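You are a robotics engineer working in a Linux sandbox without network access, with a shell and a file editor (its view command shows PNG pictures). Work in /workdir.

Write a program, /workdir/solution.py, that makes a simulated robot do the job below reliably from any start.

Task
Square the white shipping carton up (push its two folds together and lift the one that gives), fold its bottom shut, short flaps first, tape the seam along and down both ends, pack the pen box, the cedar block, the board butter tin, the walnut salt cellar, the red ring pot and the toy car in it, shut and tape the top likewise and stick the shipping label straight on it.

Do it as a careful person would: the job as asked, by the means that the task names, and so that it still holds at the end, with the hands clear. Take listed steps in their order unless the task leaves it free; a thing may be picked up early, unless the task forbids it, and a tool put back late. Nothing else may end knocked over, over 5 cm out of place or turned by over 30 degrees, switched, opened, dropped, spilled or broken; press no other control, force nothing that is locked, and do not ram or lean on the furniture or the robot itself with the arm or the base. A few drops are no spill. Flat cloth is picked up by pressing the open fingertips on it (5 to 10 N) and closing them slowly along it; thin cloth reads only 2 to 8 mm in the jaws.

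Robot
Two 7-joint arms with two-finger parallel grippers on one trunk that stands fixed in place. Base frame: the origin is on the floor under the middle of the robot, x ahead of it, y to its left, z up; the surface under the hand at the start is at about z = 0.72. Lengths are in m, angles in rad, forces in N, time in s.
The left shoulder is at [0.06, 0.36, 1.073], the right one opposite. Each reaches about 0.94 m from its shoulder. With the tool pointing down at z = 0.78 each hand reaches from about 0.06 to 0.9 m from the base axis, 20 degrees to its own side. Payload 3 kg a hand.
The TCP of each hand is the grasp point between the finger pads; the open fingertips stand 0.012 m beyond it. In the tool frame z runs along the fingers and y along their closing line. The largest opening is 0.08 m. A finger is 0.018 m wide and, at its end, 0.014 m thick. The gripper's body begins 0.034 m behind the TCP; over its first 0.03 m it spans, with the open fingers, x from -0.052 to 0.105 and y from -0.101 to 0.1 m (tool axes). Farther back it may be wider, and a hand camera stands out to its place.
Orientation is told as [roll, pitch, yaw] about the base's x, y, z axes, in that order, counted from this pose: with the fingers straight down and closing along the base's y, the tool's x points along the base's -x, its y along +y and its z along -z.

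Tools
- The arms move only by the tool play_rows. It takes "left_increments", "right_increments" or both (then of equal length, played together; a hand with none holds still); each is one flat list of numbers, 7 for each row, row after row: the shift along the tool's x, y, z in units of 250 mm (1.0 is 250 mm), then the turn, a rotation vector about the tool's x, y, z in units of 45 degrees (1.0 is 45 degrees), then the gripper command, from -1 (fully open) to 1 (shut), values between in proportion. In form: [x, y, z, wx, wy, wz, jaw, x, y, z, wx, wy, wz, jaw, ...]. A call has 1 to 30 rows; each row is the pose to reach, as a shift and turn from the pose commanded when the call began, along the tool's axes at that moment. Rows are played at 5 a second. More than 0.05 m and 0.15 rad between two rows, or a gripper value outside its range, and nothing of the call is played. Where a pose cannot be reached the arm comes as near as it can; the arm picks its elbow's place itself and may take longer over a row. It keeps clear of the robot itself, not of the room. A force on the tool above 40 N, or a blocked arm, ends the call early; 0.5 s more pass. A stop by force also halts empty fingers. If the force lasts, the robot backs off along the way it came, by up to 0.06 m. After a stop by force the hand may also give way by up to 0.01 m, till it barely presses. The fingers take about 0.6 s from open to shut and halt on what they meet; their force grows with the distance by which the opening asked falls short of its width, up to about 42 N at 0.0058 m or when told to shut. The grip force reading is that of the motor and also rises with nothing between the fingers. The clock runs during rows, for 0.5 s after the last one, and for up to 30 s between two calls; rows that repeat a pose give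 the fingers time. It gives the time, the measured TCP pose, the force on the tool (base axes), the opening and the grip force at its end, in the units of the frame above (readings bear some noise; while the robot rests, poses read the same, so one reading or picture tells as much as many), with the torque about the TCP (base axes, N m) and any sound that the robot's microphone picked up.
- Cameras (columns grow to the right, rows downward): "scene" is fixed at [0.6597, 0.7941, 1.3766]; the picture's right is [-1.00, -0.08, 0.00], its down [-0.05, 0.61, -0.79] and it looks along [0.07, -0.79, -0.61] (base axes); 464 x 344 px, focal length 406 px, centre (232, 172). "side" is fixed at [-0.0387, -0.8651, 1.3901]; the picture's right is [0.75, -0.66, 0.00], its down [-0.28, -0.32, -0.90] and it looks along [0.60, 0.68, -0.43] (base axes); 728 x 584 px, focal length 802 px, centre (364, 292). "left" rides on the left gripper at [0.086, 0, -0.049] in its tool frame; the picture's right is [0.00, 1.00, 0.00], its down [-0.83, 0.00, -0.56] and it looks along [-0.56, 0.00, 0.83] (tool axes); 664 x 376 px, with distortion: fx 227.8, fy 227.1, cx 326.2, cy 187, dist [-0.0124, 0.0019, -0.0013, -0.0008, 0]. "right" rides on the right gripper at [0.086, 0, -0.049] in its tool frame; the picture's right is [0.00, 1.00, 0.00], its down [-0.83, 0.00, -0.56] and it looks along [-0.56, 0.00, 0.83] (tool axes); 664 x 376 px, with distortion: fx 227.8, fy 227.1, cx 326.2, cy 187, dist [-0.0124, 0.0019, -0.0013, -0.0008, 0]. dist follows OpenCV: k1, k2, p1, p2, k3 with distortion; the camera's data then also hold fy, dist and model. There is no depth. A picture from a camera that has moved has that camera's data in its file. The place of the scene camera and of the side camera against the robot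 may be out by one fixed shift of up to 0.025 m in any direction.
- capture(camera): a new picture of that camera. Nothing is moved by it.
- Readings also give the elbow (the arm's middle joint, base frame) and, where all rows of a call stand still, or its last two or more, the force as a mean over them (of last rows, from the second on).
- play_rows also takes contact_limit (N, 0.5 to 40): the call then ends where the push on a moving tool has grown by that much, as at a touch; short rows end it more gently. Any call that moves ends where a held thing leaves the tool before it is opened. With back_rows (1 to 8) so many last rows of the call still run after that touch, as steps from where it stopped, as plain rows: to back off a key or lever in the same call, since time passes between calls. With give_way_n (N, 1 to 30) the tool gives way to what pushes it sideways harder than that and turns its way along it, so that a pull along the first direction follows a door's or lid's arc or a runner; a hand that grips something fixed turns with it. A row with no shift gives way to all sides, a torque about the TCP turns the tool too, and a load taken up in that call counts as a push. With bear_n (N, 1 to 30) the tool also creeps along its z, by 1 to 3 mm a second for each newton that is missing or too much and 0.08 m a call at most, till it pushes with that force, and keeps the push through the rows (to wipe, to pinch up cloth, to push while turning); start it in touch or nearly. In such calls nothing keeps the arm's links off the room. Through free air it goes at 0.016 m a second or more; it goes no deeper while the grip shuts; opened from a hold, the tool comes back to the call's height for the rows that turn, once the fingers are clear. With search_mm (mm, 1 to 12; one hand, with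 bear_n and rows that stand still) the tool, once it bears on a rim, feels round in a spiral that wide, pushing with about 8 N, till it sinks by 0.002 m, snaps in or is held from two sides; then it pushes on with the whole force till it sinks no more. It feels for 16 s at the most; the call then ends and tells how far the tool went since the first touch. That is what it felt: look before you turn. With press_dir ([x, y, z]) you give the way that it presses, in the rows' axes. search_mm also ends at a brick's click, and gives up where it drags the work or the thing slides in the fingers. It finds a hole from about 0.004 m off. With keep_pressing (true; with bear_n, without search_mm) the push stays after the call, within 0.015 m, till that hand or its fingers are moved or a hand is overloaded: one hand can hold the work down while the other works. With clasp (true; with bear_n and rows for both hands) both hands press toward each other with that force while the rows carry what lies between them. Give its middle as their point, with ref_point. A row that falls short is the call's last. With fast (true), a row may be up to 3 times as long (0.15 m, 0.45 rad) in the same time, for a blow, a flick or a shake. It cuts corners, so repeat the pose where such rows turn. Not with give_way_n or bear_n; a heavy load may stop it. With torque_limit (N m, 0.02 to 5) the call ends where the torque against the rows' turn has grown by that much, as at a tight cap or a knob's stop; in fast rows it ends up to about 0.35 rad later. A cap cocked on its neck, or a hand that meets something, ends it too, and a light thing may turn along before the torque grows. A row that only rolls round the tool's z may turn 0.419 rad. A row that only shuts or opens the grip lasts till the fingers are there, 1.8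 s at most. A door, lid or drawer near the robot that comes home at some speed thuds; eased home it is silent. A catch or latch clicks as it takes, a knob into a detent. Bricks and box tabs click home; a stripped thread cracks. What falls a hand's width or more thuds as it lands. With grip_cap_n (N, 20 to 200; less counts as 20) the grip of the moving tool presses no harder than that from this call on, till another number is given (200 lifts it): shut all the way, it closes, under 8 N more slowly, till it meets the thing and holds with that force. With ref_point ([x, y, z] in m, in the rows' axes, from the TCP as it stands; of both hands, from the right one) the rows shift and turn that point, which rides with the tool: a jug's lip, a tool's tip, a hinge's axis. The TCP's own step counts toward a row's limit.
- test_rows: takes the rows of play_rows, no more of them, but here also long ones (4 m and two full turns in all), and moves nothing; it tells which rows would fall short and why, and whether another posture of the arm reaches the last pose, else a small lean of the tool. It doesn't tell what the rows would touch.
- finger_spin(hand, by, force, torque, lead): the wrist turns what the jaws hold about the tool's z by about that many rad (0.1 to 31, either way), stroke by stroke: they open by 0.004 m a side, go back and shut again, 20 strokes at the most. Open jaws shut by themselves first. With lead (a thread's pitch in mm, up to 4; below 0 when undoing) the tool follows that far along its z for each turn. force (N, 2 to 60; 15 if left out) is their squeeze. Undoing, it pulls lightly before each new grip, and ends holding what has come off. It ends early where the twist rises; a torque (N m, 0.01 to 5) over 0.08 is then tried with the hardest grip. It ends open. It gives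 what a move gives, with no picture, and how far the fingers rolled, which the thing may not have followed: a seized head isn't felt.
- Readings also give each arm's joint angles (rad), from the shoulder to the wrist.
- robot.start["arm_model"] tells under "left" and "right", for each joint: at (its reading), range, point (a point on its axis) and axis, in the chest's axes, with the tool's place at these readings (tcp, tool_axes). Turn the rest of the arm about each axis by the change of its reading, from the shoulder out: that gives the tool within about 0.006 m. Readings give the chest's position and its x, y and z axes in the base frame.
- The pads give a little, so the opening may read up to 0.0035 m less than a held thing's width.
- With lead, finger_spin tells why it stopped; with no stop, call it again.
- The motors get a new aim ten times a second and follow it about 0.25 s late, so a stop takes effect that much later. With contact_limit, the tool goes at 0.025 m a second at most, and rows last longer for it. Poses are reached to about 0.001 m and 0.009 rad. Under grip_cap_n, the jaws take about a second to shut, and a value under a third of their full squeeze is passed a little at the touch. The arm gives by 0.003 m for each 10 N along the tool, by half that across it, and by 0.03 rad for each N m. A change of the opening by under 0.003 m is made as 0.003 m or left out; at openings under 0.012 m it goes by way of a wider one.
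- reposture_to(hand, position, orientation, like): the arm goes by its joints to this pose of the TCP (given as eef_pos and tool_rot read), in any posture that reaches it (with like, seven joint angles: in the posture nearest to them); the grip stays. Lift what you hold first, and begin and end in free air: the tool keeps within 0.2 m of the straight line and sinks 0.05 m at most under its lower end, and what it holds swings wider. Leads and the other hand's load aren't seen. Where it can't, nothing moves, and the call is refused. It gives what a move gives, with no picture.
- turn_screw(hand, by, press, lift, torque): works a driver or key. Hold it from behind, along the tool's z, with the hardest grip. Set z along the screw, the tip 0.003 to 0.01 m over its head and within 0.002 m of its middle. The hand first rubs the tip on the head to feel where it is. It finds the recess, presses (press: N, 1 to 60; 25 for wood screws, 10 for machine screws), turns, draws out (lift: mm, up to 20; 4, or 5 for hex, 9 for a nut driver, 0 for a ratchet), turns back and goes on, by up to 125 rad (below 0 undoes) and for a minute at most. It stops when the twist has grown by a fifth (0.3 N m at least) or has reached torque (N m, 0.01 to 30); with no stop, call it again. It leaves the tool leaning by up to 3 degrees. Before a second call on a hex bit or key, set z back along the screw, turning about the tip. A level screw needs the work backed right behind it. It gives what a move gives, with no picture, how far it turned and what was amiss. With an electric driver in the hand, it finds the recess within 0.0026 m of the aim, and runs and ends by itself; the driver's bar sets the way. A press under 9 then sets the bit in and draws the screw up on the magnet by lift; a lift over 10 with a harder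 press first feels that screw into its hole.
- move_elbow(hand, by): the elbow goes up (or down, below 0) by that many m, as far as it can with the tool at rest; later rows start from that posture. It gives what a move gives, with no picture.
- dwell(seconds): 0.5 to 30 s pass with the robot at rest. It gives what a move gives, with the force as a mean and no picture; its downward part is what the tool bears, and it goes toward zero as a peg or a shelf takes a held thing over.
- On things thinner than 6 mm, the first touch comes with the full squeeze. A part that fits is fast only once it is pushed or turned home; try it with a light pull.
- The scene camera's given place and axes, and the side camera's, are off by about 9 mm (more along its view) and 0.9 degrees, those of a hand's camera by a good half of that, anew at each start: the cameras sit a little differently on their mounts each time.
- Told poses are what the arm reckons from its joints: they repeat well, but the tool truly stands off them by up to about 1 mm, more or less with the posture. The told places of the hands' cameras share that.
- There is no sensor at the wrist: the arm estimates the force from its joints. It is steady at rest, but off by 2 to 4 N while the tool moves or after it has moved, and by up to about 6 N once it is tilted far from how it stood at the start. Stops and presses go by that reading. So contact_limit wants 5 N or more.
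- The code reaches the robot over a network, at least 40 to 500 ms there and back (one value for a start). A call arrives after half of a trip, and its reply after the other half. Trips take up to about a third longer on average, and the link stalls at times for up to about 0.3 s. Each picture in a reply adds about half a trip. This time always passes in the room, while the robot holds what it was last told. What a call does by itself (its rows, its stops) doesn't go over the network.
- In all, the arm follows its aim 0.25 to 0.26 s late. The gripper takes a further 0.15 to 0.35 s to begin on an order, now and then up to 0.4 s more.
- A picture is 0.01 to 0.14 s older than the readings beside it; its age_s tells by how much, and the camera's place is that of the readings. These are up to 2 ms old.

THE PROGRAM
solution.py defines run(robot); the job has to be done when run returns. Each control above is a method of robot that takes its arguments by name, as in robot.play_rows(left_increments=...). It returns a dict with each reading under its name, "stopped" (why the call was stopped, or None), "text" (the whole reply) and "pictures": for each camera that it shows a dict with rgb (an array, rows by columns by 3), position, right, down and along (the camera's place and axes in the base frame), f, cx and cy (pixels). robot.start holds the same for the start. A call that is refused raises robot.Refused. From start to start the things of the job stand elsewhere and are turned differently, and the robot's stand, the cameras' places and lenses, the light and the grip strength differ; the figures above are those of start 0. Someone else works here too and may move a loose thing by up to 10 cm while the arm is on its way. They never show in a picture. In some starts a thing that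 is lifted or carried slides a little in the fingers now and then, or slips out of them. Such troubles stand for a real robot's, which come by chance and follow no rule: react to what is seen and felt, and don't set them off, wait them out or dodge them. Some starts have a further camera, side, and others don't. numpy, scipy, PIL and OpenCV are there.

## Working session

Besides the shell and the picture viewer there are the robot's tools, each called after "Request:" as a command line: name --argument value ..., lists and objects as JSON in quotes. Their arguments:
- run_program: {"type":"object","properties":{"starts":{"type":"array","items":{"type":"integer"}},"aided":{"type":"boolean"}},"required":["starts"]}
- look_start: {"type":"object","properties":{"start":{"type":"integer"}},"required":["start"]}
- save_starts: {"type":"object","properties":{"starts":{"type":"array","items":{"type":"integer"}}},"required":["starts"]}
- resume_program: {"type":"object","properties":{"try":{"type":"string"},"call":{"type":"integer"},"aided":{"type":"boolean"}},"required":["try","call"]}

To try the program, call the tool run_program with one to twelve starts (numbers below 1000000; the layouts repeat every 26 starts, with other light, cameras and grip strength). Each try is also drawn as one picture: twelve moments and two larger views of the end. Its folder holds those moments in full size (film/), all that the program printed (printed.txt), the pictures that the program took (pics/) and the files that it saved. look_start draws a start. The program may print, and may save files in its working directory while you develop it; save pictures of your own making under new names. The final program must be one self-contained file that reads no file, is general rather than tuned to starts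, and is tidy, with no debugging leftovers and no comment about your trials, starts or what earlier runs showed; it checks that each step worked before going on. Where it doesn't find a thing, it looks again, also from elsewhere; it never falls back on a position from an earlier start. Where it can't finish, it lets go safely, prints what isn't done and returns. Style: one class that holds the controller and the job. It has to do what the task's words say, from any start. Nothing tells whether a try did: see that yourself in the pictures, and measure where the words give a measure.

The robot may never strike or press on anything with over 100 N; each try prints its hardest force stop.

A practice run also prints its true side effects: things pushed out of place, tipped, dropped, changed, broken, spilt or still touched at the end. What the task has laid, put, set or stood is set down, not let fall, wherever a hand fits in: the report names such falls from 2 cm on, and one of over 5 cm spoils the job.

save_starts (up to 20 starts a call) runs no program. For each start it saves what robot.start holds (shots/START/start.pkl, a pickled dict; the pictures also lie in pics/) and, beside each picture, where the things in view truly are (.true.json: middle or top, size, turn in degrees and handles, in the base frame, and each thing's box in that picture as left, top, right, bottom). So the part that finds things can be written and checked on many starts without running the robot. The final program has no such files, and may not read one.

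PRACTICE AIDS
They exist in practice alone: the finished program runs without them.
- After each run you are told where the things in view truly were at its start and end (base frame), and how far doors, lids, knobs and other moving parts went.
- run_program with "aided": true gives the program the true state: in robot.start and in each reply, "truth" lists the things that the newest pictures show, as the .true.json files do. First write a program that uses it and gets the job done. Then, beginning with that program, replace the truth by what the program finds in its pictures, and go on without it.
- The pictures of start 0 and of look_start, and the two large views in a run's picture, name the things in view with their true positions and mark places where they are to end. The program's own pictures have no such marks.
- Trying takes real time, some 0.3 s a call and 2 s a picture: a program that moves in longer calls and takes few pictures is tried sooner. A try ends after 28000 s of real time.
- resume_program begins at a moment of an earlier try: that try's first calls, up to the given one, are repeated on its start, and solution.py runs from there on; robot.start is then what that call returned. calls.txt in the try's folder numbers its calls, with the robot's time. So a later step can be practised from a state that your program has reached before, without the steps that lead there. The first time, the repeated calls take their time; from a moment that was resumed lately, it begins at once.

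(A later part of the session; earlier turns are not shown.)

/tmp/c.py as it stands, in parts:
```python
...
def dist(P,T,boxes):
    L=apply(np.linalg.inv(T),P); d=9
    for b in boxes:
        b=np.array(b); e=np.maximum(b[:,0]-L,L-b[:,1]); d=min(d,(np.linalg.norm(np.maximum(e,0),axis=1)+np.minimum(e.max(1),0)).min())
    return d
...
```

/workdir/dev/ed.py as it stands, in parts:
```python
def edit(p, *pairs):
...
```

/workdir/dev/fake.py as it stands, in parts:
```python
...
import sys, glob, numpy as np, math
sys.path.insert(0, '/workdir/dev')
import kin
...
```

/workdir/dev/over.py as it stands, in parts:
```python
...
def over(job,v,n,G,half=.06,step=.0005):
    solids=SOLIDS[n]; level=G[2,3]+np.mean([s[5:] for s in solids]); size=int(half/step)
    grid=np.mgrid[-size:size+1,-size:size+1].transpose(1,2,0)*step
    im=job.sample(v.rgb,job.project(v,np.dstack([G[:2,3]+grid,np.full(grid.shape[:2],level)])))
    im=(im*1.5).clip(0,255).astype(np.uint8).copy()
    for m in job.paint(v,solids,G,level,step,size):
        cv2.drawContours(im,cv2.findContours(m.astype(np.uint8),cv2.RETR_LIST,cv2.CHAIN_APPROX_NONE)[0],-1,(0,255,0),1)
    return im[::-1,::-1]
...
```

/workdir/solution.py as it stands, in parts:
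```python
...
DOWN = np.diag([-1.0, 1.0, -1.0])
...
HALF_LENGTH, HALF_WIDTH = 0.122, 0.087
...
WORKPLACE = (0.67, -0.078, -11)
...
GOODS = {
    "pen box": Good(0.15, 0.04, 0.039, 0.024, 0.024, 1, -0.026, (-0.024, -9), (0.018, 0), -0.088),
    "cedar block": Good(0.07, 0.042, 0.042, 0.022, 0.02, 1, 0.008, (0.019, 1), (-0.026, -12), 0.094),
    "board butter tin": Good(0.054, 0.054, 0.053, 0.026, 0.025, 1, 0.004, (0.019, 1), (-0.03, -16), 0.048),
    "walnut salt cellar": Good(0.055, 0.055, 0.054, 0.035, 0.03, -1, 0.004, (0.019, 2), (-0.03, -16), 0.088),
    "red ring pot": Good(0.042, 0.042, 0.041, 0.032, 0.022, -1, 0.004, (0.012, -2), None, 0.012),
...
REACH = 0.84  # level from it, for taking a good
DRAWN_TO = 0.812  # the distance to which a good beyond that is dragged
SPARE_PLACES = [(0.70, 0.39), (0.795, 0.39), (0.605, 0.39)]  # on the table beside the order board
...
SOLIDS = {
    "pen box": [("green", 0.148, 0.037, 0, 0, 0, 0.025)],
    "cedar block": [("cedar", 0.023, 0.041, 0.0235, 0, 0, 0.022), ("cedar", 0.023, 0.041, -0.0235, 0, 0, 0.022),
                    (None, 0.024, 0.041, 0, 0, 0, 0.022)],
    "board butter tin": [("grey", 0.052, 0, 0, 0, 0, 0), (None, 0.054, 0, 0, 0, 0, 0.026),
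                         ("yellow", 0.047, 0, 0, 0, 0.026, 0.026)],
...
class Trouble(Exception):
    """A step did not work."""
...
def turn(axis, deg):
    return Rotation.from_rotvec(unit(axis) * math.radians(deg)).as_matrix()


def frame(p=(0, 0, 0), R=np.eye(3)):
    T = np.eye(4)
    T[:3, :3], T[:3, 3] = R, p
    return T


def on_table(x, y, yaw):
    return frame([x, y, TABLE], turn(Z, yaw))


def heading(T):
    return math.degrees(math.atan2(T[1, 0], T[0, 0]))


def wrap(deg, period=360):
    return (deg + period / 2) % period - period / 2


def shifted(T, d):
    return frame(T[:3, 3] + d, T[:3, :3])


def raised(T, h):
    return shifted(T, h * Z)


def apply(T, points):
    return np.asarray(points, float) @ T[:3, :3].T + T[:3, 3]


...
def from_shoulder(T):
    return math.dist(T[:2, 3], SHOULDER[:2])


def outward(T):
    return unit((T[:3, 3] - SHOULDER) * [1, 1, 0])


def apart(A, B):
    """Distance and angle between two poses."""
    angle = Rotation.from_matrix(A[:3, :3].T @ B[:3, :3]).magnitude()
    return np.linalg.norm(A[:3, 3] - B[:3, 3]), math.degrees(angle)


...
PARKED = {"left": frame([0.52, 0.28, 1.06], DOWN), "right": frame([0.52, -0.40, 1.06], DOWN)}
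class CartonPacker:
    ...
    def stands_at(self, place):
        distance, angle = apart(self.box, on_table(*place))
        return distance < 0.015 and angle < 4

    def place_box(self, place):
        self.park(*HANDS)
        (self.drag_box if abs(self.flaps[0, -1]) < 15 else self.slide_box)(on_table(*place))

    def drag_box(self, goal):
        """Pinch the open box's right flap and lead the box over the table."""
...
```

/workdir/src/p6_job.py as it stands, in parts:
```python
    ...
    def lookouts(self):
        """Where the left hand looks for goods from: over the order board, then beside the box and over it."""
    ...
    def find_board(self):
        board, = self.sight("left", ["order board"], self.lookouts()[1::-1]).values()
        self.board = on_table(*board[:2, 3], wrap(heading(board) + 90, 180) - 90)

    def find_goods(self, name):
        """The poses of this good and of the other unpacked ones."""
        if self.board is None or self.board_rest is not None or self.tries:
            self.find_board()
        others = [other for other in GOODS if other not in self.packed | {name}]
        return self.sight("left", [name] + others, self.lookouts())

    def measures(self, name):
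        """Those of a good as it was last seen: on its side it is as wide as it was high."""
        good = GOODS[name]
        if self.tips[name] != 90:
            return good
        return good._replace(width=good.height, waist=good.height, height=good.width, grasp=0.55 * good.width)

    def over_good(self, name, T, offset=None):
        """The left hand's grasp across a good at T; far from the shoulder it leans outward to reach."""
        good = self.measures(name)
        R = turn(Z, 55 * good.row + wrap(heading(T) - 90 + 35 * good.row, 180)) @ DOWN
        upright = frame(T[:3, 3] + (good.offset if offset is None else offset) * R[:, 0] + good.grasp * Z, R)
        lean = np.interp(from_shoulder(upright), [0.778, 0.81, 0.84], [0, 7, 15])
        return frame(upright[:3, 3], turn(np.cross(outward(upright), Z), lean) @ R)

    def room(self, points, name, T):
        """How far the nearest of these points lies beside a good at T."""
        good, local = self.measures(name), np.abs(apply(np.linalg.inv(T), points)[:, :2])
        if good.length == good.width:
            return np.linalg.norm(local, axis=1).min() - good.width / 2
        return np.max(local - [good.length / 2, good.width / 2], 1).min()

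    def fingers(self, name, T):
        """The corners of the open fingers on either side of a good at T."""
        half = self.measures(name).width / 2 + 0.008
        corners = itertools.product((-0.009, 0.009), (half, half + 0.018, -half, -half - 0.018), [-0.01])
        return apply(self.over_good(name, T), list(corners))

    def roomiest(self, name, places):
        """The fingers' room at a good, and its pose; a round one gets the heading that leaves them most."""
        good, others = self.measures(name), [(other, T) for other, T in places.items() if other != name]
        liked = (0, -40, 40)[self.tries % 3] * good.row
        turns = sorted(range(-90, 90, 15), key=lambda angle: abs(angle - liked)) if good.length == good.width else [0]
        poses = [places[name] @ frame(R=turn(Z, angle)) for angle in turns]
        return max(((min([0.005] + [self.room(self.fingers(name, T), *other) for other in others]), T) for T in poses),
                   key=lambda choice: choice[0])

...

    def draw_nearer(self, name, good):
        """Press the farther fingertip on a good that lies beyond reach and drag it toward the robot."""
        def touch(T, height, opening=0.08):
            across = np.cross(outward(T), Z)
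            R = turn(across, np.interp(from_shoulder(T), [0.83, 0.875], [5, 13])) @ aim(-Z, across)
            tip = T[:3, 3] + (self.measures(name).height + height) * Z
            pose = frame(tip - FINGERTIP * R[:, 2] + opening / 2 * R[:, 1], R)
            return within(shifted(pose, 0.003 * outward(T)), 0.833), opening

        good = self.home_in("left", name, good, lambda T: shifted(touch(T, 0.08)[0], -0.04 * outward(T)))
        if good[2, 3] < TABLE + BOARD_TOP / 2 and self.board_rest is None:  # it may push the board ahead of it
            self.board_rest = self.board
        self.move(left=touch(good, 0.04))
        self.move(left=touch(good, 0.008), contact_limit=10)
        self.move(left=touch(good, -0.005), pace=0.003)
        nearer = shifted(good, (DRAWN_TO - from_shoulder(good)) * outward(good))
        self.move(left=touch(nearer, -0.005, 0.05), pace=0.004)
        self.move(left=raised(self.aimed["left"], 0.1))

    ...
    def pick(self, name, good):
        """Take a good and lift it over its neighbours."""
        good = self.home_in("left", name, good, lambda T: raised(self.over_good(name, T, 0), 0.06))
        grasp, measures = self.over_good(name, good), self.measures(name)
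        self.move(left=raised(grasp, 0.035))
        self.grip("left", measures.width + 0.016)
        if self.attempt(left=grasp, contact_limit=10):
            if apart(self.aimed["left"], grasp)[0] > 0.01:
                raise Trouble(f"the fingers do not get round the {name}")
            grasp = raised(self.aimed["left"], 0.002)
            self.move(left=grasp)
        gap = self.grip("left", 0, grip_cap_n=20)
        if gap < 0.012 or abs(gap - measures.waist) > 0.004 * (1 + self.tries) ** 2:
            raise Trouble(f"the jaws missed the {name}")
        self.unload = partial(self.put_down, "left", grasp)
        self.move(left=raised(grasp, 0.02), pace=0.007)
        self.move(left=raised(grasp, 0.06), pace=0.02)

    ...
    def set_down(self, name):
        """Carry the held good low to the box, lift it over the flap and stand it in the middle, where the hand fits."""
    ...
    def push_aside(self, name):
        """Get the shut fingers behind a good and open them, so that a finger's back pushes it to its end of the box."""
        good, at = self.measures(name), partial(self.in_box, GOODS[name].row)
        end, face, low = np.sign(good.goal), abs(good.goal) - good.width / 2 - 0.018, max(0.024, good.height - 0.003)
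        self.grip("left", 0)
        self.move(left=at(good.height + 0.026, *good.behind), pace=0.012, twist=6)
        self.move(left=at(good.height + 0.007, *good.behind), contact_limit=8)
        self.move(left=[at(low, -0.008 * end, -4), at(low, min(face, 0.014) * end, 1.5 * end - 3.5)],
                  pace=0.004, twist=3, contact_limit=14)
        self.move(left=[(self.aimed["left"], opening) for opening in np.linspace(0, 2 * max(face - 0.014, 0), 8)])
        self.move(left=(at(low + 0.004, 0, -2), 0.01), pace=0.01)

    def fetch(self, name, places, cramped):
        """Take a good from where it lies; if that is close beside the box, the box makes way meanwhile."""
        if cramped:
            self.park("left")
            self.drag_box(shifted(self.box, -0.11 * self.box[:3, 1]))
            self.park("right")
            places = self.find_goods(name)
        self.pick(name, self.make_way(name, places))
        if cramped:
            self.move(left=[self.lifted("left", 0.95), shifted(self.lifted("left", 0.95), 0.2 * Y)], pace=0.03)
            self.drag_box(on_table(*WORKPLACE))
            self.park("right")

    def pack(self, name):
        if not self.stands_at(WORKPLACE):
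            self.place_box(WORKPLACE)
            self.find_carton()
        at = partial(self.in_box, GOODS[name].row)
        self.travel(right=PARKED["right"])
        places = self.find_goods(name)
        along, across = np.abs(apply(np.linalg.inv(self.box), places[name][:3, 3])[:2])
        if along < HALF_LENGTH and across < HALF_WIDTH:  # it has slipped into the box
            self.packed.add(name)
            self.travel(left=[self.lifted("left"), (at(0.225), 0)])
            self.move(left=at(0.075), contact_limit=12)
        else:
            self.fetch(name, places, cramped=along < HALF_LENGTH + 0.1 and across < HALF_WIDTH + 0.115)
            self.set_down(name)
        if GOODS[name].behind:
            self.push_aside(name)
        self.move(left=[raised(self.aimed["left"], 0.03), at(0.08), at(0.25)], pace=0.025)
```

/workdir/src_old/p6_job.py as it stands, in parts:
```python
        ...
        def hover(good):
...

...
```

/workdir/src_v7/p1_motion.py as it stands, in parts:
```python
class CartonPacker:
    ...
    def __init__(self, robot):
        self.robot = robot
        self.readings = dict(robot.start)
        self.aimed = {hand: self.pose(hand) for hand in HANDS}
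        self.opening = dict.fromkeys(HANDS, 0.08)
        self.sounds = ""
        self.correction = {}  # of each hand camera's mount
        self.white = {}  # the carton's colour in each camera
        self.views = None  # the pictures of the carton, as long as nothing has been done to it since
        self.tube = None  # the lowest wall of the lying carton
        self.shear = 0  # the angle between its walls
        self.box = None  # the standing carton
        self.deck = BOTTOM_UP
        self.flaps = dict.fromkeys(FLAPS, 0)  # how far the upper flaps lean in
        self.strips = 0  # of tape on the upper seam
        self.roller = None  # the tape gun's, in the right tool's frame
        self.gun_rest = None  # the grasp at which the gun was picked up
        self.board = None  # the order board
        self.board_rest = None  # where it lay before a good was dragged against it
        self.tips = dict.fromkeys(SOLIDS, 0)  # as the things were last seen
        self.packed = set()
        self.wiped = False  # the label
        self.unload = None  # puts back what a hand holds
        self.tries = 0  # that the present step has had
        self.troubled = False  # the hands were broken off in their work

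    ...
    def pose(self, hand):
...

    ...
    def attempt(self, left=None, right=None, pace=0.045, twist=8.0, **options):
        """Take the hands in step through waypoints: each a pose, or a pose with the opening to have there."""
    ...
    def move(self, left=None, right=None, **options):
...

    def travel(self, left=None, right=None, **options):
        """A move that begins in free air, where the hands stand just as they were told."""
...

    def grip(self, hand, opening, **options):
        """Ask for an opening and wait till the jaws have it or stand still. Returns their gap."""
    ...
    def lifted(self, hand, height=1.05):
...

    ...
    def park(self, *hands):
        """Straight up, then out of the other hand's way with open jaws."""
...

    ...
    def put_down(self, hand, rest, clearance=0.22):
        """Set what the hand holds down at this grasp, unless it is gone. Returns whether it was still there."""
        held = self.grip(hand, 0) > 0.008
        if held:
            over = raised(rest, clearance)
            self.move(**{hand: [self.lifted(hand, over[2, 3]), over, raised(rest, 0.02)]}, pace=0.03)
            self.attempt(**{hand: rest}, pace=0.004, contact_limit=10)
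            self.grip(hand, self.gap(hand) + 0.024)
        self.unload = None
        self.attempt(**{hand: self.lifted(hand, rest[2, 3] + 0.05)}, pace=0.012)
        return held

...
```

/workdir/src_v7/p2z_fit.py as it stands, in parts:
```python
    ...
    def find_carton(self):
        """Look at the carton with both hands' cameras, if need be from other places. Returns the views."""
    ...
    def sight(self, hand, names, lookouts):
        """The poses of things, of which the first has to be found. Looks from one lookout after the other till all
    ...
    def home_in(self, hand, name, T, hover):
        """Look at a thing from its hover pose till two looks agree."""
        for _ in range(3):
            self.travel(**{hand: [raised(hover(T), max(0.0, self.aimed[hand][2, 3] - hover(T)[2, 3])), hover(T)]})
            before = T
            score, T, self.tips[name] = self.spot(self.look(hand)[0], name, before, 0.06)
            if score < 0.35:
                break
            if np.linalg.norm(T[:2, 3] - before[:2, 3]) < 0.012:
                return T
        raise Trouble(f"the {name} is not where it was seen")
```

```bash
cd /workdir; cat > /tmp/e1.py <<'EOF'
import sys; sys.path.insert(0, "/workdir/dev")
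from ed import edit
edit("p1_motion.py",
     ("""        self.tips = dict.fromkeys(SOLIDS, 0)  # as the things were last seen
""", """        self.places = {}  # of the unpacked goods
        self.tips = dict.fromkeys(SOLIDS, 0)  # as the things were last seen
"""),
     ("""            self.move(**{hand: [self.lifted(hand, over[2, 3]), over, raised(rest, 0.02)]}, pace=0.03)
""", """            self.move(**{hand: [self.lifted(hand, over[2, 3]), over]}, pace=0.03)
            self.move(**{hand: raised(rest, 0.02)}, contact_limit=15)
"""))
edit("p2z_fit.py",
     ("""            self.travel(**{hand: [raised(hover(T), max(0.0, self.aimed[hand][2, 3] - hover(T)[2, 3])), hover(T)]})
""", """            self.travel(**{hand: raised(hover(T), max(0.0, self.aimed[hand][2, 3] - hover(T)[2, 3]))})
            self.move(**{hand: hover(T)}, contact_limit=15)
"""))
edit("p6_job.py",
     (("    def find_goods(self, name):", "    def measures("), '''    def find_goods(self, name):
        """Find this good and the other unpacked ones. The hand ends where its wrist can turn either way."""
        if self.board is None or self.board_rest is not None or self.tries:
            self.find_board()
        others = [other for other in GOODS if other not in self.packed | {name}]
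        self.places = self.sight("left", [name] + others, self.lookouts())
        self.travel(left=self.lookouts()[0][0])

    def off_box(self, T):
        """How far a place lies outside the box's walls."""
        return np.max(np.abs(apply(np.linalg.inv(self.box), T[:3, 3])[:2]) - [HALF_LENGTH, HALF_WIDTH])

    def lies_in_box(self, name):
        """Whether a good that seems to have slipped into the box is also seen there from right above."""
        with suppress(Trouble):
            return self.off_box(self.places[name]) < 0 and self.off_box(
                self.sight("left", [name], self.lookouts()[3:])[name]) < 0
        return False

'''),
     ("""        good = self.measures(name)
        R = turn(Z, 55 * good.row + wrap(heading(T) - 90 + 35 * good.row, 180)) @ DOWN
""", """        good, out = self.measures(name), outward(T)
        easiest = math.degrees(math.atan2(out[1], out[0])) + 40 * good.row
        R = turn(Z, easiest + wrap(heading(T) - easiest, 180)) @ DOWN
"""),
     (("    def roomiest(self, name, places):", "    def draw_nearer("), '''    def roomiest(self, name):
        """The fingers' room at a good, and its pose; a round one gets the heading that leaves them most."""
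        good, others = self.measures(name), [(other, T) for other, T in self.places.items() if other != name]
        liked = (0, -40, 40)[self.tries % 3] * good.row
        turns = sorted(range(-90, 90, 15), key=lambda angle: abs(angle - liked)) if good.length == good.width else [0]
        poses = [self.places[name] @ frame(R=turn(Z, angle)) for angle in turns]
        return max(((min([0.005] + [self.room(self.fingers(name, T), *other) for other in others]), T) for T in poses),
                   key=lambda choice: choice[0])

    def make_way(self, name):
        """Bring a good within reach and set aside what is in the way of that or of the fingers. Returns its pose."""
        for _ in GOODS:
            good = self.roomiest(name)[1]
            far, out = from_shoulder(self.over_good(name, good)) > REACH, outward(good)
            drawn = good[:3, 3] + (DRAWN_TO - from_shoulder(good)) * out
            path = [drawn + along * out + across * GOODS[name].length * np.cross(Z, out)
                    for along in np.linspace(-0.07, 0.07, 9) for across in np.linspace(-0.5, 0.5, 9)]
            needed = path if far else self.fingers(name, good)
            in_the_way = [other for other, T in self.places.items() if other != name and self.room(needed, other, T) < 0]
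            if in_the_way:
                self.set_aside(max(in_the_way, key=lambda other: self.roomiest(other)[0]))
            elif far:
                self.draw_nearer(name, good)
            else:
                return good
            self.find_goods(name)
        raise Trouble(f"the {name} cannot be got at")

    def spare_place(self):
        return max((on_table(*place, -90) for place in SPARE_PLACES),
                   key=lambda T: min(0.09, *(math.dist(T[:2, 3], other[:2, 3]) for other in self.places.values())))

    def set_aside(self, name):
        self.pick(name, self.roomiest(name)[1])
        if not self.put_down("left", self.over_good(name, self.spare_place()), 0.075):
            raise Trouble(f"the {name} has left the jaws")

'''),
     ("""        self.move(left=touch(good, 0.04))
        self.move(left=touch(good, 0.008), contact_limit=10)
""", """        if self.attempt(left=[touch(good, 0.04), touch(good, 0.008)], contact_limit=10):  # it lies on something
            good = raised(good, self.aimed["left"][2, 3] - touch(good, 0)[0][2, 3])
"""),
     (("        self.move(left=raised(grasp, 0.035))", "        self.unload = partial(self.put_down, \"left\", grasp)"),
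      """        self.move(left=raised(grasp, 0.035), contact_limit=12)
        self.grip("left", measures.width + 0.016)
        slack = 0.004 * (1 + self.tries) ** 2
        if self.attempt(left=grasp, contact_limit=10):
            if apart(self.aimed["left"], grasp)[0] > 0.01:  # it may lie on something
                slack = 0.004
            grasp = raised(self.aimed["left"], 0.002)
            self.move(left=grasp)
        gap = self.grip("left", 0, grip_cap_n=20)
        if gap < 0.012 or abs(gap - measures.waist) > slack:
            raise Trouble(f"the jaws missed the {name}")
"""),
     ("""        end, face, low = np.sign(good.goal), abs(good.goal) - good.width / 2 - 0.018, max(0.024, good.height - 0.003)
""", """        end, face = np.sign(good.goal), abs(good.goal) - good.width / 2 - 0.018
        low = np.clip(good.height - 0.003, 0.024, 0.033)
"""),
     (("    def fetch(self, name, places, cramped):", "        if GOODS[name].behind:"), '''    def fetch(self, name):
        """Take a good from where it lies; if that is close beside the box, the box makes way meanwhile."""
        cramped = self.off_box(self.places[name]) < 0.115
        if cramped:
            self.park("left")
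            self.drag_box(shifted(self.box, -0.11 * self.box[:3, 1]))
            self.park("right")
            self.find_goods(name)
        self.pick(name, self.make_way(name))
        if cramped:
            self.unload = partial(self.put_down, "left", self.over_good(name, self.spare_place()))
            self.move(left=[self.lifted("left", 0.95), shifted(self.lifted("left", 0.95), 0.2 * Y)], pace=0.03)
            self.drag_box(on_table(*WORKPLACE))
            self.park("right")

    def pack(self, name):
        if not self.stands_at(WORKPLACE):
            self.place_box(WORKPLACE)
            self.find_carton()
        at = partial(self.in_box, GOODS[name].row)
        self.travel(right=PARKED["right"])
        self.find_goods(name)
        if self.lies_in_box(name):
            self.packed.add(name)
            self.travel(left=[self.lifted("left"), (at(0.225), 0)])
            self.move(left=at(0.075), contact_limit=12)
        else:
            self.fetch(name)
            self.set_down(name)
'''))
EOF
python3 /tmp/e1.py && python3 build.py --final && awk 'length>120{print FILENAME": "FNR}' solution.py; cp keep/solution_091.py solution.py; python3 dev/fake.py 2>&1 | grep -v "^==" | cut -c1-200
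```

```text
solution.py: 1300
tight right [ 0.57  0.16 -0.08  1.92  0.01  1.06  2.05] ['place_box:888', 'drag_box:893']
tight right [ 0.67  0.2  -0.18  1.97  0.04  0.97  2.04] ['place_box:888', 'drag_box:894']
Traceback (most recent call last):
  File "/workdir/dev/fake.py", line 61, in <module>
    if len(sys.argv) == 1: Fake().run()
                           ~~~~~~~~~~^^
  File "job", line 1577, in run
  File "/workdir/dev/fake.py", line 59, in achieve
    def achieve(s, what, *a): print("==", what); return super().achieve(what, *a)
                                                        ~~~~~~~~~~~~~~~^^^^^^^^^^
  File "job", line 1568, in achieve
  File "job", line 1191, in tape
  File "job", line 1033, in find_gun
  File "job", line 765, in sight
  File "/workdir/dev/fake.py", line 46, in spot
    p = s.places[name]
        ~~~~~~~~^^^^^^
KeyError: 'tape gun'
```

```bash
cd /workdir; sed -i 's/s\.places/s.world/g; s/f\.places/f.world/g; s/^    places = {/    world = {/' dev/fake.py; cat > /tmp/e2.py <<'EOF'
import sys; sys.path.insert(0, "/workdir/dev")
from ed import edit
edit("p6_job.py",
 ("""            in_the_way = [other for other, T in self.places.items() if other != name and self.room(needed, other, T) < 0]
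            if in_the_way:
                self.set_aside(max(in_the_way, key=lambda other: self.roomiest(other)[0]))
""", """            blocking = [other for other, T in self.places.items() if other != name and self.room(needed, other, T) < 0]
            if blocking:
                self.set_aside(max(blocking, key=lambda other: self.roomiest(other)[0]))
"""),
 ("""        with suppress(Trouble):
            return self.off_box(self.places[name]) < 0 and self.off_box(
                self.sight("left", [name], self.lookouts()[3:])[name]) < 0
        return False
""", """        if self.off_box(self.places[name]) < 0:
            with suppress(Trouble):
                return self.off_box(self.sight("left", [name], self.lookouts()[3:])[name]) < 0
        return False
"""))
EOF
python3 /tmp/e2.py && python3 build.py --final && awk 'length>120{print FILENAME": "FNR}' solution.py; cp keep/solution_091.py solution.py; python3 dev/fake.py 2>&1 | grep -v "^==" | cut -c1-160; python3 dev/fake.py 0 1 2 3 4 5 6 7 8 2>&1 | grep -E "layout|SHORT|Error|tight" | cut -c1-160
```

```text
tight right [ 0.57  0.16 -0.08  1.92  0.01  1.06  2.05] ['place_box:888', 'drag_box:893']
tight right [ 0.67  0.2  -0.18  1.97  0.04  0.97  2.04] ['place_box:888', 'drag_box:894']
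  pick board butter tin -90 lean 3.8
aside board butter tin [0.7   0.386 0.745]
  pick walnut salt cellar -90 lean 5.7
aside walnut salt cellar [0.795 0.394 0.75 ]
  drag pen box
  pick pen box -93 lean 6.9
  pick cedar block -97 lean 0.0
  pick board butter tin -90 lean 0.0
  pick walnut salt cellar -90 lean 0.0
  pick red ring pot -90 lean 0.0
  pick toy car -90 lean 0.0
The job is done.
layout 0
layout 1
layout 2
layout 3
layout 4
layout 5
layout 6
layout 7
layout 8
```

```bash
cd /workdir; python3 build.py -c "$(cat exp/stress.txt)"
```

```text
(no output)
```

Request:
run_program --starts '[130,131,132,135,137,150,156,157,158,159]' --aided true

```text
start 130: the program ran to its end; ended at 1977 s after 1085 calls; force stops 0; side effects: wj cellar was dropped, not set down; walnut salt cellar was let fall 15 cm into its place; picture: runs/097_start130/film.png
truly, at the start (base frame, m): white shipping carton middle [0.688, -0.039, 0.722], turned -82.0 degrees; pen box middle [0.887, 0.225, 0.747], turned -89.0 degrees; white shipping carton inside top [0.644, -0.045, 0.808], turned -82.0 degrees; cedar block middle [0.72, 0.181, 0.746], turned -93.0 degrees; board butter tin middle [0.805, 0.273, 0.748], turned -90.0 degrees; walnut salt cellar middle [0.805, 0.179, 0.753], turned -90.0 degrees; red ring pot middle [0.72, 0.275, 0.752], turned -90.0 degrees; toy car middle [0.645, 0.225, 0.752], turned -86.0 degrees; shipping label middle [0.928, -0.304, 0.795], turned -91.0 degrees; order board middle [0.765, 0.225, 0.727], turned -90.0 degrees; white shipping carton back bottom flap middle [0.619, -0.22, 0.732], turned to 0.0 degrees (shut 90.0, open 0.0); white shipping carton front bottom flap middle [0.595, -0.052, 0.722], turned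 to 0.0 degrees (shut 90.0, open 0.0); white shipping carton left bottom flap middle [0.594, -0.017, 0.729], turned to 0.0 degrees (shut 90.0, open 0.0); white shipping carton right bottom flap middle [0.628, -0.255, 0.725], turned to -0.0 degrees (shut 90.0, open 0.0); white shipping carton back wall middle [0.712, -0.207, 0.732], turned to 178.0 degrees (shut 90.0, open 0.0); white shipping carton left wall middle [0.683, -0.004, 0.729], turned to 2.0 degrees (shut 90.0, open 0.0)
truly, at the end (base frame, m): white shipping carton middle [0.677, -0.087, 0.772], turned -176.0 degrees; pen box middle [0.597, -0.01, 0.739], turned -65.0 degrees; white shipping carton inside top [0.67, 0.0, 0.728], turned -176.0 degrees; cedar block middle [0.72, 0.037, 0.738], turned -84.0 degrees; board butter tin middle [0.67, 0.026, 0.736], turned -131.0 degrees; walnut salt cellar middle [0.667, 0.022, 0.768], turned -93.0 degrees; red ring pot middle [0.682, -0.023, 0.744], turned 3.0 degrees; toy car middle [0.701, 0.388, 0.737], turned -91.0 degrees; shipping label middle [0.66, 0.04, 0.825], turned -86.0 degrees; white shipping carton back top flap middle [0.667, 0.043, 0.823], turned to 90.2 degrees (shut 90.0, open 0.0); white shipping carton back wall middle [0.663, 0.086, 0.772], turned to 90.2 degrees (shut 90.0, open 0.0); white shipping carton right top flap middle [0.592, -0.006, 0.819], turned to 89.9 degrees (shut 90.0, open 0.0); white shipping carton right wall middle [0.549, -0.009, 0.772], turned to 89.8 degrees (shut 90.0, open 0.0); red tape gun middle [0.753, -0.467, 0.749], turned 3.0 degrees; order board middle [0.765, 0.225, 0.727], turned -90.0 degrees; white shipping carton front top flap middle [0.674, -0.044, 0.823], turned to 90.2 degrees (shut 90.0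, open 0.0)
truly, parts that move: white shipping carton back bottom flap turns from 90 (shut) to 0 (open) degrees: 0 at the start, -0.3 to 90.3 on the way, 90 at the end; white shipping carton front bottom flap turns from 90 (shut) to 0 (open) degrees: 0 at the start, -2.1 to 90.3 on the way, 90 at the end; white shipping carton left bottom flap turns from 90 (shut) to 0 (open) degrees: 0 at the start, -0.3 to 123.2 on the way, 89.7 at the end; white shipping carton right bottom flap turns from 90 (shut) to 0 (open) degrees: -0 at the start, -0 to 123.6 on the way, 89.7 at the end; white shipping carton back wall turns from 90 (shut) to 0 (open) degrees: 178 at the start, 45 to 178 on the way, 90.2 at the end; white shipping carton left wall turns from 90 (shut) to 0 (open) degrees: 2 at the start, 2 to 90.7 on the way, 89.8 at the end; white shipping carton right wall turns from 90 (shut) to 0 (open) degrees: 2 at the start, 2 to 135 on the way, 89.8 at the end; white shipping carton left top flap turns from 90 (shut) to 0 (open) degrees: 0 at the start, -1.4 to 123.3 on the way, 89.9 at the end
HEARD 274 pack the cedar block thud
While trying to pack the cedar block: test drop
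-- 12 pack the cedar block: 2 tries, call 323
While trying to pack the board butter tin: test drop
While trying to pack the board butter tin: stopped in row 1 (left hand): the force on the tool changed by as much as was asked; the commanded pose now lies on the row's line, as far along as the tool 
-- 13 pack the board butter tin: 2 tries, call 390
HEARD 407 pack the walnut salt cellar thud
While trying to pack the walnut salt cellar: test drop
While trying to pack the walnut salt cellar: the walnut salt cellar cannot be found
While trying to pack the walnut salt cellar: the walnut salt cellar cannot be found
While trying to pack the walnut salt cellar: the walnut salt cellar cannot be found
While trying to pack the walnut salt cellar: the walnut salt cellar cannot be found
-- 14 pack the walnut salt cellar: 5 tries, call 535
HEARD 564 pack the red ring pot thud
While trying to pack the red ring pot: test drop
-- 15 pack the red ring pot: 2 tries, call 619
HEARD 648 pack the toy car thud
While trying to pack the toy car: test drop
While trying to pack the toy car: something is in the way of the toy car
While trying to pack the toy car: something is in the way of the toy car
While trying to pack the toy car: something is in the way of the toy car
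While trying to pack the toy car: something is in the way of the toy car
-- 16 pack the toy car: 5 tries, call 899
Not done: pack the walnut salt cellar; pack the toy car.
== end call=1085 t=1977 real=2616

start 131: the program ran to its end; ended at 1875 s after 1010 calls; force stops 0; side effects: none; picture: runs/097_start131/film.png
truly, at the start (base frame, m): white shipping carton middle [0.728, -0.021, 0.722], turned -104.0 degrees; pen box middle [0.925, 0.225, 0.747], turned -89.0 degrees; white shipping carton inside top [0.685, -0.01, 0.808], turned -104.0 degrees; cedar block middle [0.758, 0.182, 0.746], turned -93.0 degrees; board butter tin middle [0.843, 0.273, 0.748], turned -90.0 degrees; walnut salt cellar middle [0.843, 0.179, 0.753], turned -90.0 degrees; red ring pot middle [0.758, 0.276, 0.752], turned -90.0 degrees; toy car middle [0.683, 0.227, 0.752], turned -86.0 degrees; shipping label middle [0.926, -0.286, 0.795], turned -102.0 degrees; white shipping carton back bottom flap middle [0.596, -0.162, 0.732], turned to 0.0 degrees (shut 90.0, open 0.0); white shipping carton right bottom flap middle [0.591, -0.197, 0.725], turned to -0.0 degrees (shut 90.0, open 0.0); white shipping carton back wall middle [0.687, -0.185, 0.732], turned to 178.0 degrees (shut 90.0, open 0.0); white shipping carton right wall middle [0.678, -0.22, 0.725], turned to 2.0 degrees (shut 90.0, open 0.0); white shipping carton right top flap middle [0.765, -0.241, 0.725], turned to -0.0 degrees (shut 90.0, open 0.0); white shipping carton back top flap middle [0.778, -0.208, 0.732], turned to 0.0 degrees (shut 90.0, open 0.0); white shipping carton front bottom flap middle [0.637, 0.002, 0.722], turned to 0.0 degrees (shut 90.0, open 0.0)
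truly, at the end (base frame, m): white shipping carton middle [0.676, -0.086, 0.772], turned -174.0 degrees; pen box middle [0.772, 0.178, 0.747], turned -88.0 degrees; white shipping carton inside top [0.668, 0.0, 0.728], turned -174.0 degrees; cedar block middle [0.731, 0.182, 0.746], turned -89.0 degrees; board butter tin middle [0.713, 0.037, 0.74], turned -86.0 degrees; walnut salt cellar middle [0.755, -0.02, 0.746], turned -83.0 degrees; red ring pot middle [0.682, -0.028, 0.741], turned 88.0 degrees; toy car middle [0.638, 0.015, 0.743], turned -84.0 degrees; shipping label middle [0.658, 0.041, 0.825], turned -84.0 degrees; white shipping carton back top flap middle [0.663, 0.044, 0.823], turned to 90.2 degrees (shut 90.0, open 0.0); white shipping carton back wall middle [0.659, 0.087, 0.772], turned to 90.3 degrees (shut 90.0, open 0.0); white shipping carton right top flap middle [0.589, -0.007, 0.819], turned to 89.9 degrees (shut 90.0, open 0.0); white shipping carton right wall middle [0.546, -0.011, 0.772], turned to 89.7 degrees (shut 90.0, open 0.0); red tape gun middle [0.766, -0.483, 0.749], turned -9.0 degrees; white shipping carton left top flap middle [0.746, 0.008, 0.819], turned to 89.9 degrees (shut 90.0, open 0.0); white shipping carton front top flap middle [0.672, -0.043, 0.823], turned to 90.1 degrees (shut 90.0, open 0.0)
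truly, parts that move: white shipping carton back bottom flap turns from 90 (shut) to 0 (open) degrees: 0 at the start, -0.2 to 90.3 on the way, 90 at the end; white shipping carton right bottom flap turns from 90 (shut) to 0 (open) degrees: -0 at the start, -0 to 124.2 on the way, 89.7 at the end; white shipping carton back wall turns from 90 (shut) to 0 (open) degrees: 178 at the start, 45.1 to 178 on the way, 90.3 at the end; white shipping carton right wall turns from 90 (shut) to 0 (open) degrees: 2 at the start, 2 to 134.9 on the way, 89.7 at the end; white shipping carton right top flap turns from 90 (shut) to 0 (open) degrees: -0 at the start, -0 to 122.6 on the way, 89.9 at the end; white shipping carton back top flap turns from 90 (shut) to 0 (open) degrees: 0 at the start, 0 to 90.3 on the way, 90.2 at the end; white shipping carton front bottom flap turns from 90 (shut) to 0 (open) degrees: 0 at the start, -1.6 to 90.3 on the way, 90 at the end; white shipping carton left bottom flap turns from 90 (shut) to 0 (open) degrees: 0 at the start, -0.2 to 122.8 on the way, 89.7 at the end
While trying to pack the pen box: test drop
While trying to pack the pen box: the jaws missed the cedar block
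While trying to pack the pen box: the jaws missed the cedar block
While trying to pack the pen box: the jaws missed the cedar block
While trying to pack the pen box: the jaws missed the cedar block
-- 11 pack the pen box: 5 tries, call 412
While trying to pack the cedar block: stopped in row 2 (left hand): the held thing left the tool; the commanded pose is now the measured one
While trying to pack the cedar block: the jaws missed the pen box
While trying to pack the cedar block: the jaws missed the pen box
While trying to pack the cedar block: the jaws missed the pen box
While trying to pack the cedar block: the jaws missed the pen box
-- 12 pack the cedar block: 5 tries, call 585
While trying to pack the red ring pot: test drop
-- 15 pack the red ring pot: 2 tries, call 752
While trying to pack the toy car: test drop
-- 16 pack the toy car: 2 tries, call 822
Not done: pack the pen box; pack the cedar block.
== end call=1010 t=1875 real=2401

start 132: the program ran to its end; ended at 2053 s after 1102 calls; force stops 0; side effects: wj cellar on the floor; wj cellar was dropped, not set down; picture: runs/097_start132/film.png
truly, at the start (base frame, m): white shipping carton middle [0.719, -0.033, 0.722], turned -90.0 degrees; pen box middle [0.887, 0.225, 0.747], turned -89.0 degrees; white shipping carton inside top [0.674, -0.033, 0.808], turned -90.0 degrees; cedar block middle [0.72, 0.181, 0.746], turned -93.0 degrees; board butter tin middle [0.805, 0.273, 0.748], turned -90.0 degrees; walnut salt cellar middle [0.805, 0.179, 0.753], turned -90.0 degrees; red ring pot middle [0.72, 0.275, 0.752], turned -90.0 degrees; toy car middle [0.645, 0.225, 0.752], turned -86.0 degrees; shipping label middle [0.941, -0.307, 0.795], turned -88.0 degrees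; white shipping carton back bottom flap middle [0.625, -0.203, 0.732], turned to 0.0 degrees (shut 90.0, open 0.0); white shipping carton right bottom flap middle [0.629, -0.238, 0.725], turned to -0.0 degrees (shut 90.0, open 0.0); white shipping carton back wall middle [0.719, -0.202, 0.732], turned to 178.0 degrees (shut 90.0, open 0.0); order board middle [0.765, 0.225, 0.727], turned -90.0 degrees; white shipping carton right wall middle [0.719, -0.238, 0.725], turned to 2.0 degrees (shut 90.0, open 0.0); white shipping carton front bottom flap middle [0.625, -0.033, 0.722], turned to 0.0 degrees (shut 90.0, open 0.0); white shipping carton left bottom flap middle [0.629, 0.002, 0.729], turned to 0.0 degrees (shut 90.0, open 0.0)
truly, at the end (base frame, m): white shipping carton middle [0.676, -0.085, 0.772], turned -174.0 degrees; pen box middle [0.795, 0.386, 0.748], turned -90.0 degrees; white shipping carton inside top [0.668, 0.001, 0.728], turned -174.0 degrees; cedar block middle [0.759, 0.045, 0.738], turned -81.0 degrees; board butter tin middle [0.713, 0.031, 0.74], turned -86.0 degrees; walnut salt cellar middle [1.388, 1.316, 0.027], turned -32.0 degrees; red ring pot middle [0.68, -0.028, 0.741], turned -112.0 degrees; toy car middle [0.639, 0.022, 0.743], turned -84.0 degrees; shipping label middle [0.657, 0.041, 0.825], turned -84.0 degrees; white shipping carton back top flap middle [0.663, 0.045, 0.823], turned to 90.2 degrees (shut 90.0, open 0.0); white shipping carton back wall middle [0.659, 0.088, 0.772], turned to 90.2 degrees (shut 90.0, open 0.0); white shipping carton right top flap middle [0.589, -0.006, 0.819], turned to 89.9 degrees (shut 90.0, open 0.0); white shipping carton right wall middle [0.546, -0.011, 0.772], turned to 89.8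 degrees (shut 90.0, open 0.0); order board middle [0.765, 0.225, 0.727], turned -90.0 degrees; white shipping carton left top flap middle [0.746, 0.009, 0.819], turned to 89.9 degrees (shut 90.0, open 0.0); white shipping carton front top flap middle [0.672, -0.042, 0.823], turned to 90.2 degrees (shut 90.0, open 0.0)
truly, parts that move: white shipping carton back bottom flap turns from 90 (shut) to 0 (open) degrees: 0 at the start, -0.3 to 90.3 on the way, 90 at the end; white shipping carton right bottom flap turns from 90 (shut) to 0 (open) degrees: -0 at the start, -0 to 123.9 on the way, 89.7 at the end; white shipping carton back wall turns from 90 (shut) to 0 (open) degrees: 178 at the start, 45.1 to 178 on the way, 90.2 at the end; white shipping carton right wall turns from 90 (shut) to 0 (open) degrees: 2 at the start, 2 to 134.9 on the way, 89.8 at the end; white shipping carton front bottom flap turns from 90 (shut) to 0 (open) degrees: 0 at the start, -2.3 to 90.3 on the way, 90 at the end; white shipping carton left bottom flap turns from 90 (shut) to 0 (open) degrees: 0 at the start, -0.2 to 123 on the way, 89.7 at the end; white shipping carton left wall turns from 90 (shut) to 0 (open) degrees: 2 at the start, 2 to 90.6 on the way, 89.8 at the end; white shipping carton right top flap turns from 90 (shut) to 0 (open) degrees: -0 at the start, -0 to 121.9 on the way, 89.9 at the end
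While trying to pack the pen box: test drop
While trying to pack the pen box: the jaws missed the cedar block
While trying to pack the pen box: the jaws missed the cedar block
While trying to pack the pen box: the jaws missed the cedar block
While trying to pack the pen box: the jaws missed the cedar block
-- 11 pack the pen box: 5 tries, call 416
While trying to pack the cedar block: the jaws missed the pen box
HEARD 486 pack the cedar block thud
While trying to pack the cedar block: test drop
-- 12 pack the cedar block: 3 tries, call 535
HEARD 586 pack the walnut salt cellar thud, thud, thud
While trying to pack the walnut salt cellar: test drop
HEARD 587 pack the walnut salt cellar thud
While trying to pack the walnut salt cellar: the walnut salt cellar cannot be found
While trying to pack the walnut salt cellar: the walnut salt cellar cannot be found
While trying to pack the walnut salt cellar: the walnut salt cellar cannot be found
While trying to pack the walnut salt cellar: the walnut salt cellar cannot be found
-- 14 pack the walnut salt cellar: 5 tries, call 714
While trying to pack the red ring pot: test drop
-- 15 pack the red ring pot: 2 tries, call 833
While trying to pack the toy car: test drop
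-- 16 pack the toy car: 2 tries, call 917
Not done: pack the pen box; pack the walnut salt cellar.
== end call=1102 t=2053 real=2609

start 135: the program ran to its end; ended at 1996 s after 985 calls; force stops 0; side effects: none; picture: runs/097_start135/film.png
truly, at the start (base frame, m): white shipping carton middle [0.683, -0.055, 0.722], turned -77.0 degrees; pen box middle [0.929, 0.218, 0.747], turned -93.0 degrees; white shipping carton inside top [0.639, -0.066, 0.808], turned -77.0 degrees; cedar block middle [0.759, 0.184, 0.746], turned -97.0 degrees; board butter tin middle [0.85, 0.271, 0.748], turned -94.0 degrees; walnut salt cellar middle [0.844, 0.177, 0.753], turned -94.0 degrees; red ring pot middle [0.765, 0.278, 0.752], turned -94.0 degrees; toy car middle [0.687, 0.233, 0.752], turned -90.0 degrees; shipping label middle [0.933, -0.254, 0.795], turned -111.0 degrees; order board middle [0.807, 0.225, 0.727], turned -94.0 degrees; white shipping carton back bottom flap middle [0.63, -0.242, 0.732], turned to 0.0 degrees (shut 90.0, open 0.0); white shipping carton front bottom flap middle [0.591, -0.077, 0.722], turned to 0.0 degrees (shut 90.0, open 0.0); white shipping carton right bottom flap middle [0.641, -0.275, 0.725], turned to -0.0 degrees (shut 90.0, open 0.0); white shipping carton left bottom flap middle [0.587, -0.042, 0.729], turned to 0.0 degrees (shut 90.0, open 0.0); white shipping carton back wall middle [0.721, -0.221, 0.732], turned to 178.0 degrees (shut 90.0, open 0.0); white shipping carton right wall middle [0.729, -0.255, 0.725], turned to 2.0 degrees (shut 90.0, open 0.0)
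truly, at the end (base frame, m): white shipping carton middle [0.676, -0.087, 0.772], turned -175.0 degrees; pen box middle [0.594, -0.014, 0.739], turned -65.0 degrees; white shipping carton inside top [0.669, 0.0, 0.728], turned -175.0 degrees; cedar block middle [0.76, 0.04, 0.738], turned -84.0 degrees; board butter tin middle [0.714, 0.029, 0.74], turned -100.0 degrees; walnut salt cellar middle [0.758, -0.022, 0.746], turned -148.0 degrees; red ring pot middle [0.682, -0.03, 0.741], turned -90.0 degrees; toy car middle [0.648, 0.023, 0.744], turned 96.0 degrees; shipping label middle [0.659, 0.042, 0.825], turned -85.0 degrees; white shipping carton back top flap middle [0.665, 0.043, 0.823], turned to 90.1 degrees (shut 90.0, open 0.0); white shipping carton back wall middle [0.661, 0.086, 0.772], turned to 90.2 degrees (shut 90.0, open 0.0); white shipping carton right top flap middle [0.59, -0.007, 0.819], turned to 89.9 degrees (shut 90.0, open 0.0); white shipping carton right wall middle [0.547, -0.01, 0.772], turned to 89.8 degrees (shut 90.0, open 0.0); white shipping carton front top flap middle [0.673, -0.044, 0.823], turned to 90.2 degrees (shut 90.0, open 0.0); white shipping carton left top flap middle [0.747, 0.007, 0.819], turned to 89.9 degrees (shut 90.0, open 0.0); red tape gun middle [0.789, -0.459, 0.749], turned 6.0 degrees
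truly, parts that move: white shipping carton back bottom flap turns from 90 (shut) to 0 (open) degrees: 0 at the start, -0.2 to 90.3 on the way, 90 at the end; white shipping carton front bottom flap turns from 90 (shut) to 0 (open) degrees: 0 at the start, -0.4 to 90.3 on the way, 90 at the end; white shipping carton right bottom flap turns from 90 (shut) to 0 (open) degrees: -0 at the start, -0 to 124.1 on the way, 89.7 at the end; white shipping carton left bottom flap turns from 90 (shut) to 0 (open) degrees: 0 at the start, -0.2 to 123.5 on the way, 89.7 at the end; white shipping carton back wall turns from 90 (shut) to 0 (open) degrees: 178 at the start, 45.1 to 178 on the way, 90.2 at the end; white shipping carton right wall turns from 90 (shut) to 0 (open) degrees: 2 at the start, 2 to 134.9 on the way, 89.8 at the end; white shipping carton left wall turns from 90 (shut) to 0 (open) degrees: 2 at the start, 2 to 89.9 on the way, 89.8 at the end; white shipping carton left top flap turns from 90 (shut) to 0 (open) degrees: 0 at the start, -1.7 to 123.6 on the way, 89.9 at the end
While trying to tape the bottom: stopped in row 5 (right hand): the held thing left the tool; the commanded pose is now the measured one
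-- 8 tape the bottom: 2 tries, call 257
HEARD 385 pack the cedar block thud
While trying to pack the cedar block: test drop
While trying to pack the cedar block: stopped in row 1 (left hand): the held thing left the tool; the commanded pose is now the measured one
-- 12 pack the cedar block: 3 tries, call 516
While trying to pack the walnut salt cellar: test drop
-- 14 pack the walnut salt cellar: 2 tries, call 639
While trying to pack the toy car: test drop
HEARD 738 pack the toy car thud
While trying to pack the toy car: stopped in row 11 (left hand): the held thing left the tool; the commanded pose is now the measured one
-- 16 pack the toy car: 3 tries, call 804
The job is done.
== end call=985 t=1996 real=2686

start 137: the program ran to its end; ended at 2469 s after 1356 calls; force stops 0; side effects: wj cedar was dropped, not set down; picture: runs/097_start137/film.png
truly, at the start (base frame, m): white shipping carton middle [0.69, -0.063, 0.722], turned -90.0 degrees; pen box middle [0.887, 0.225, 0.747], turned -89.0 degrees; white shipping carton inside top [0.645, -0.063, 0.808], turned -90.0 degrees; cedar block middle [0.72, 0.181, 0.746], turned -93.0 degrees; board butter tin middle [0.805, 0.273, 0.748], turned -90.0 degrees; walnut salt cellar middle [0.805, 0.179, 0.753], turned -90.0 degrees; red ring pot middle [0.72, 0.275, 0.752], turned -90.0 degrees; toy car middle [0.645, 0.225, 0.752], turned -86.0 degrees; shipping label middle [0.949, -0.261, 0.795], turned -87.0 degrees; white shipping carton back bottom flap middle [0.595, -0.232, 0.732], turned to 0.0 degrees (shut 90.0, open 0.0); white shipping carton back wall middle [0.689, -0.233, 0.732], turned to 178.0 degrees (shut 90.0, open 0.0); white shipping carton right bottom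 flap middle [0.599, -0.267, 0.725], turned to -0.0 degrees (shut 90.0, open 0.0); white shipping carton back top flap middle [0.783, -0.233, 0.732], turned to 0.0 degrees (shut 90.0, open 0.0); order board middle [0.765, 0.225, 0.727], turned -90.0 degrees; white shipping carton front bottom flap middle [0.596, -0.062, 0.722], turned to 0.0 degrees (shut 90.0, open 0.0); white shipping carton left bottom flap middle [0.6, -0.027, 0.729], turned to 0.0 degrees (shut 90.0, open 0.0)
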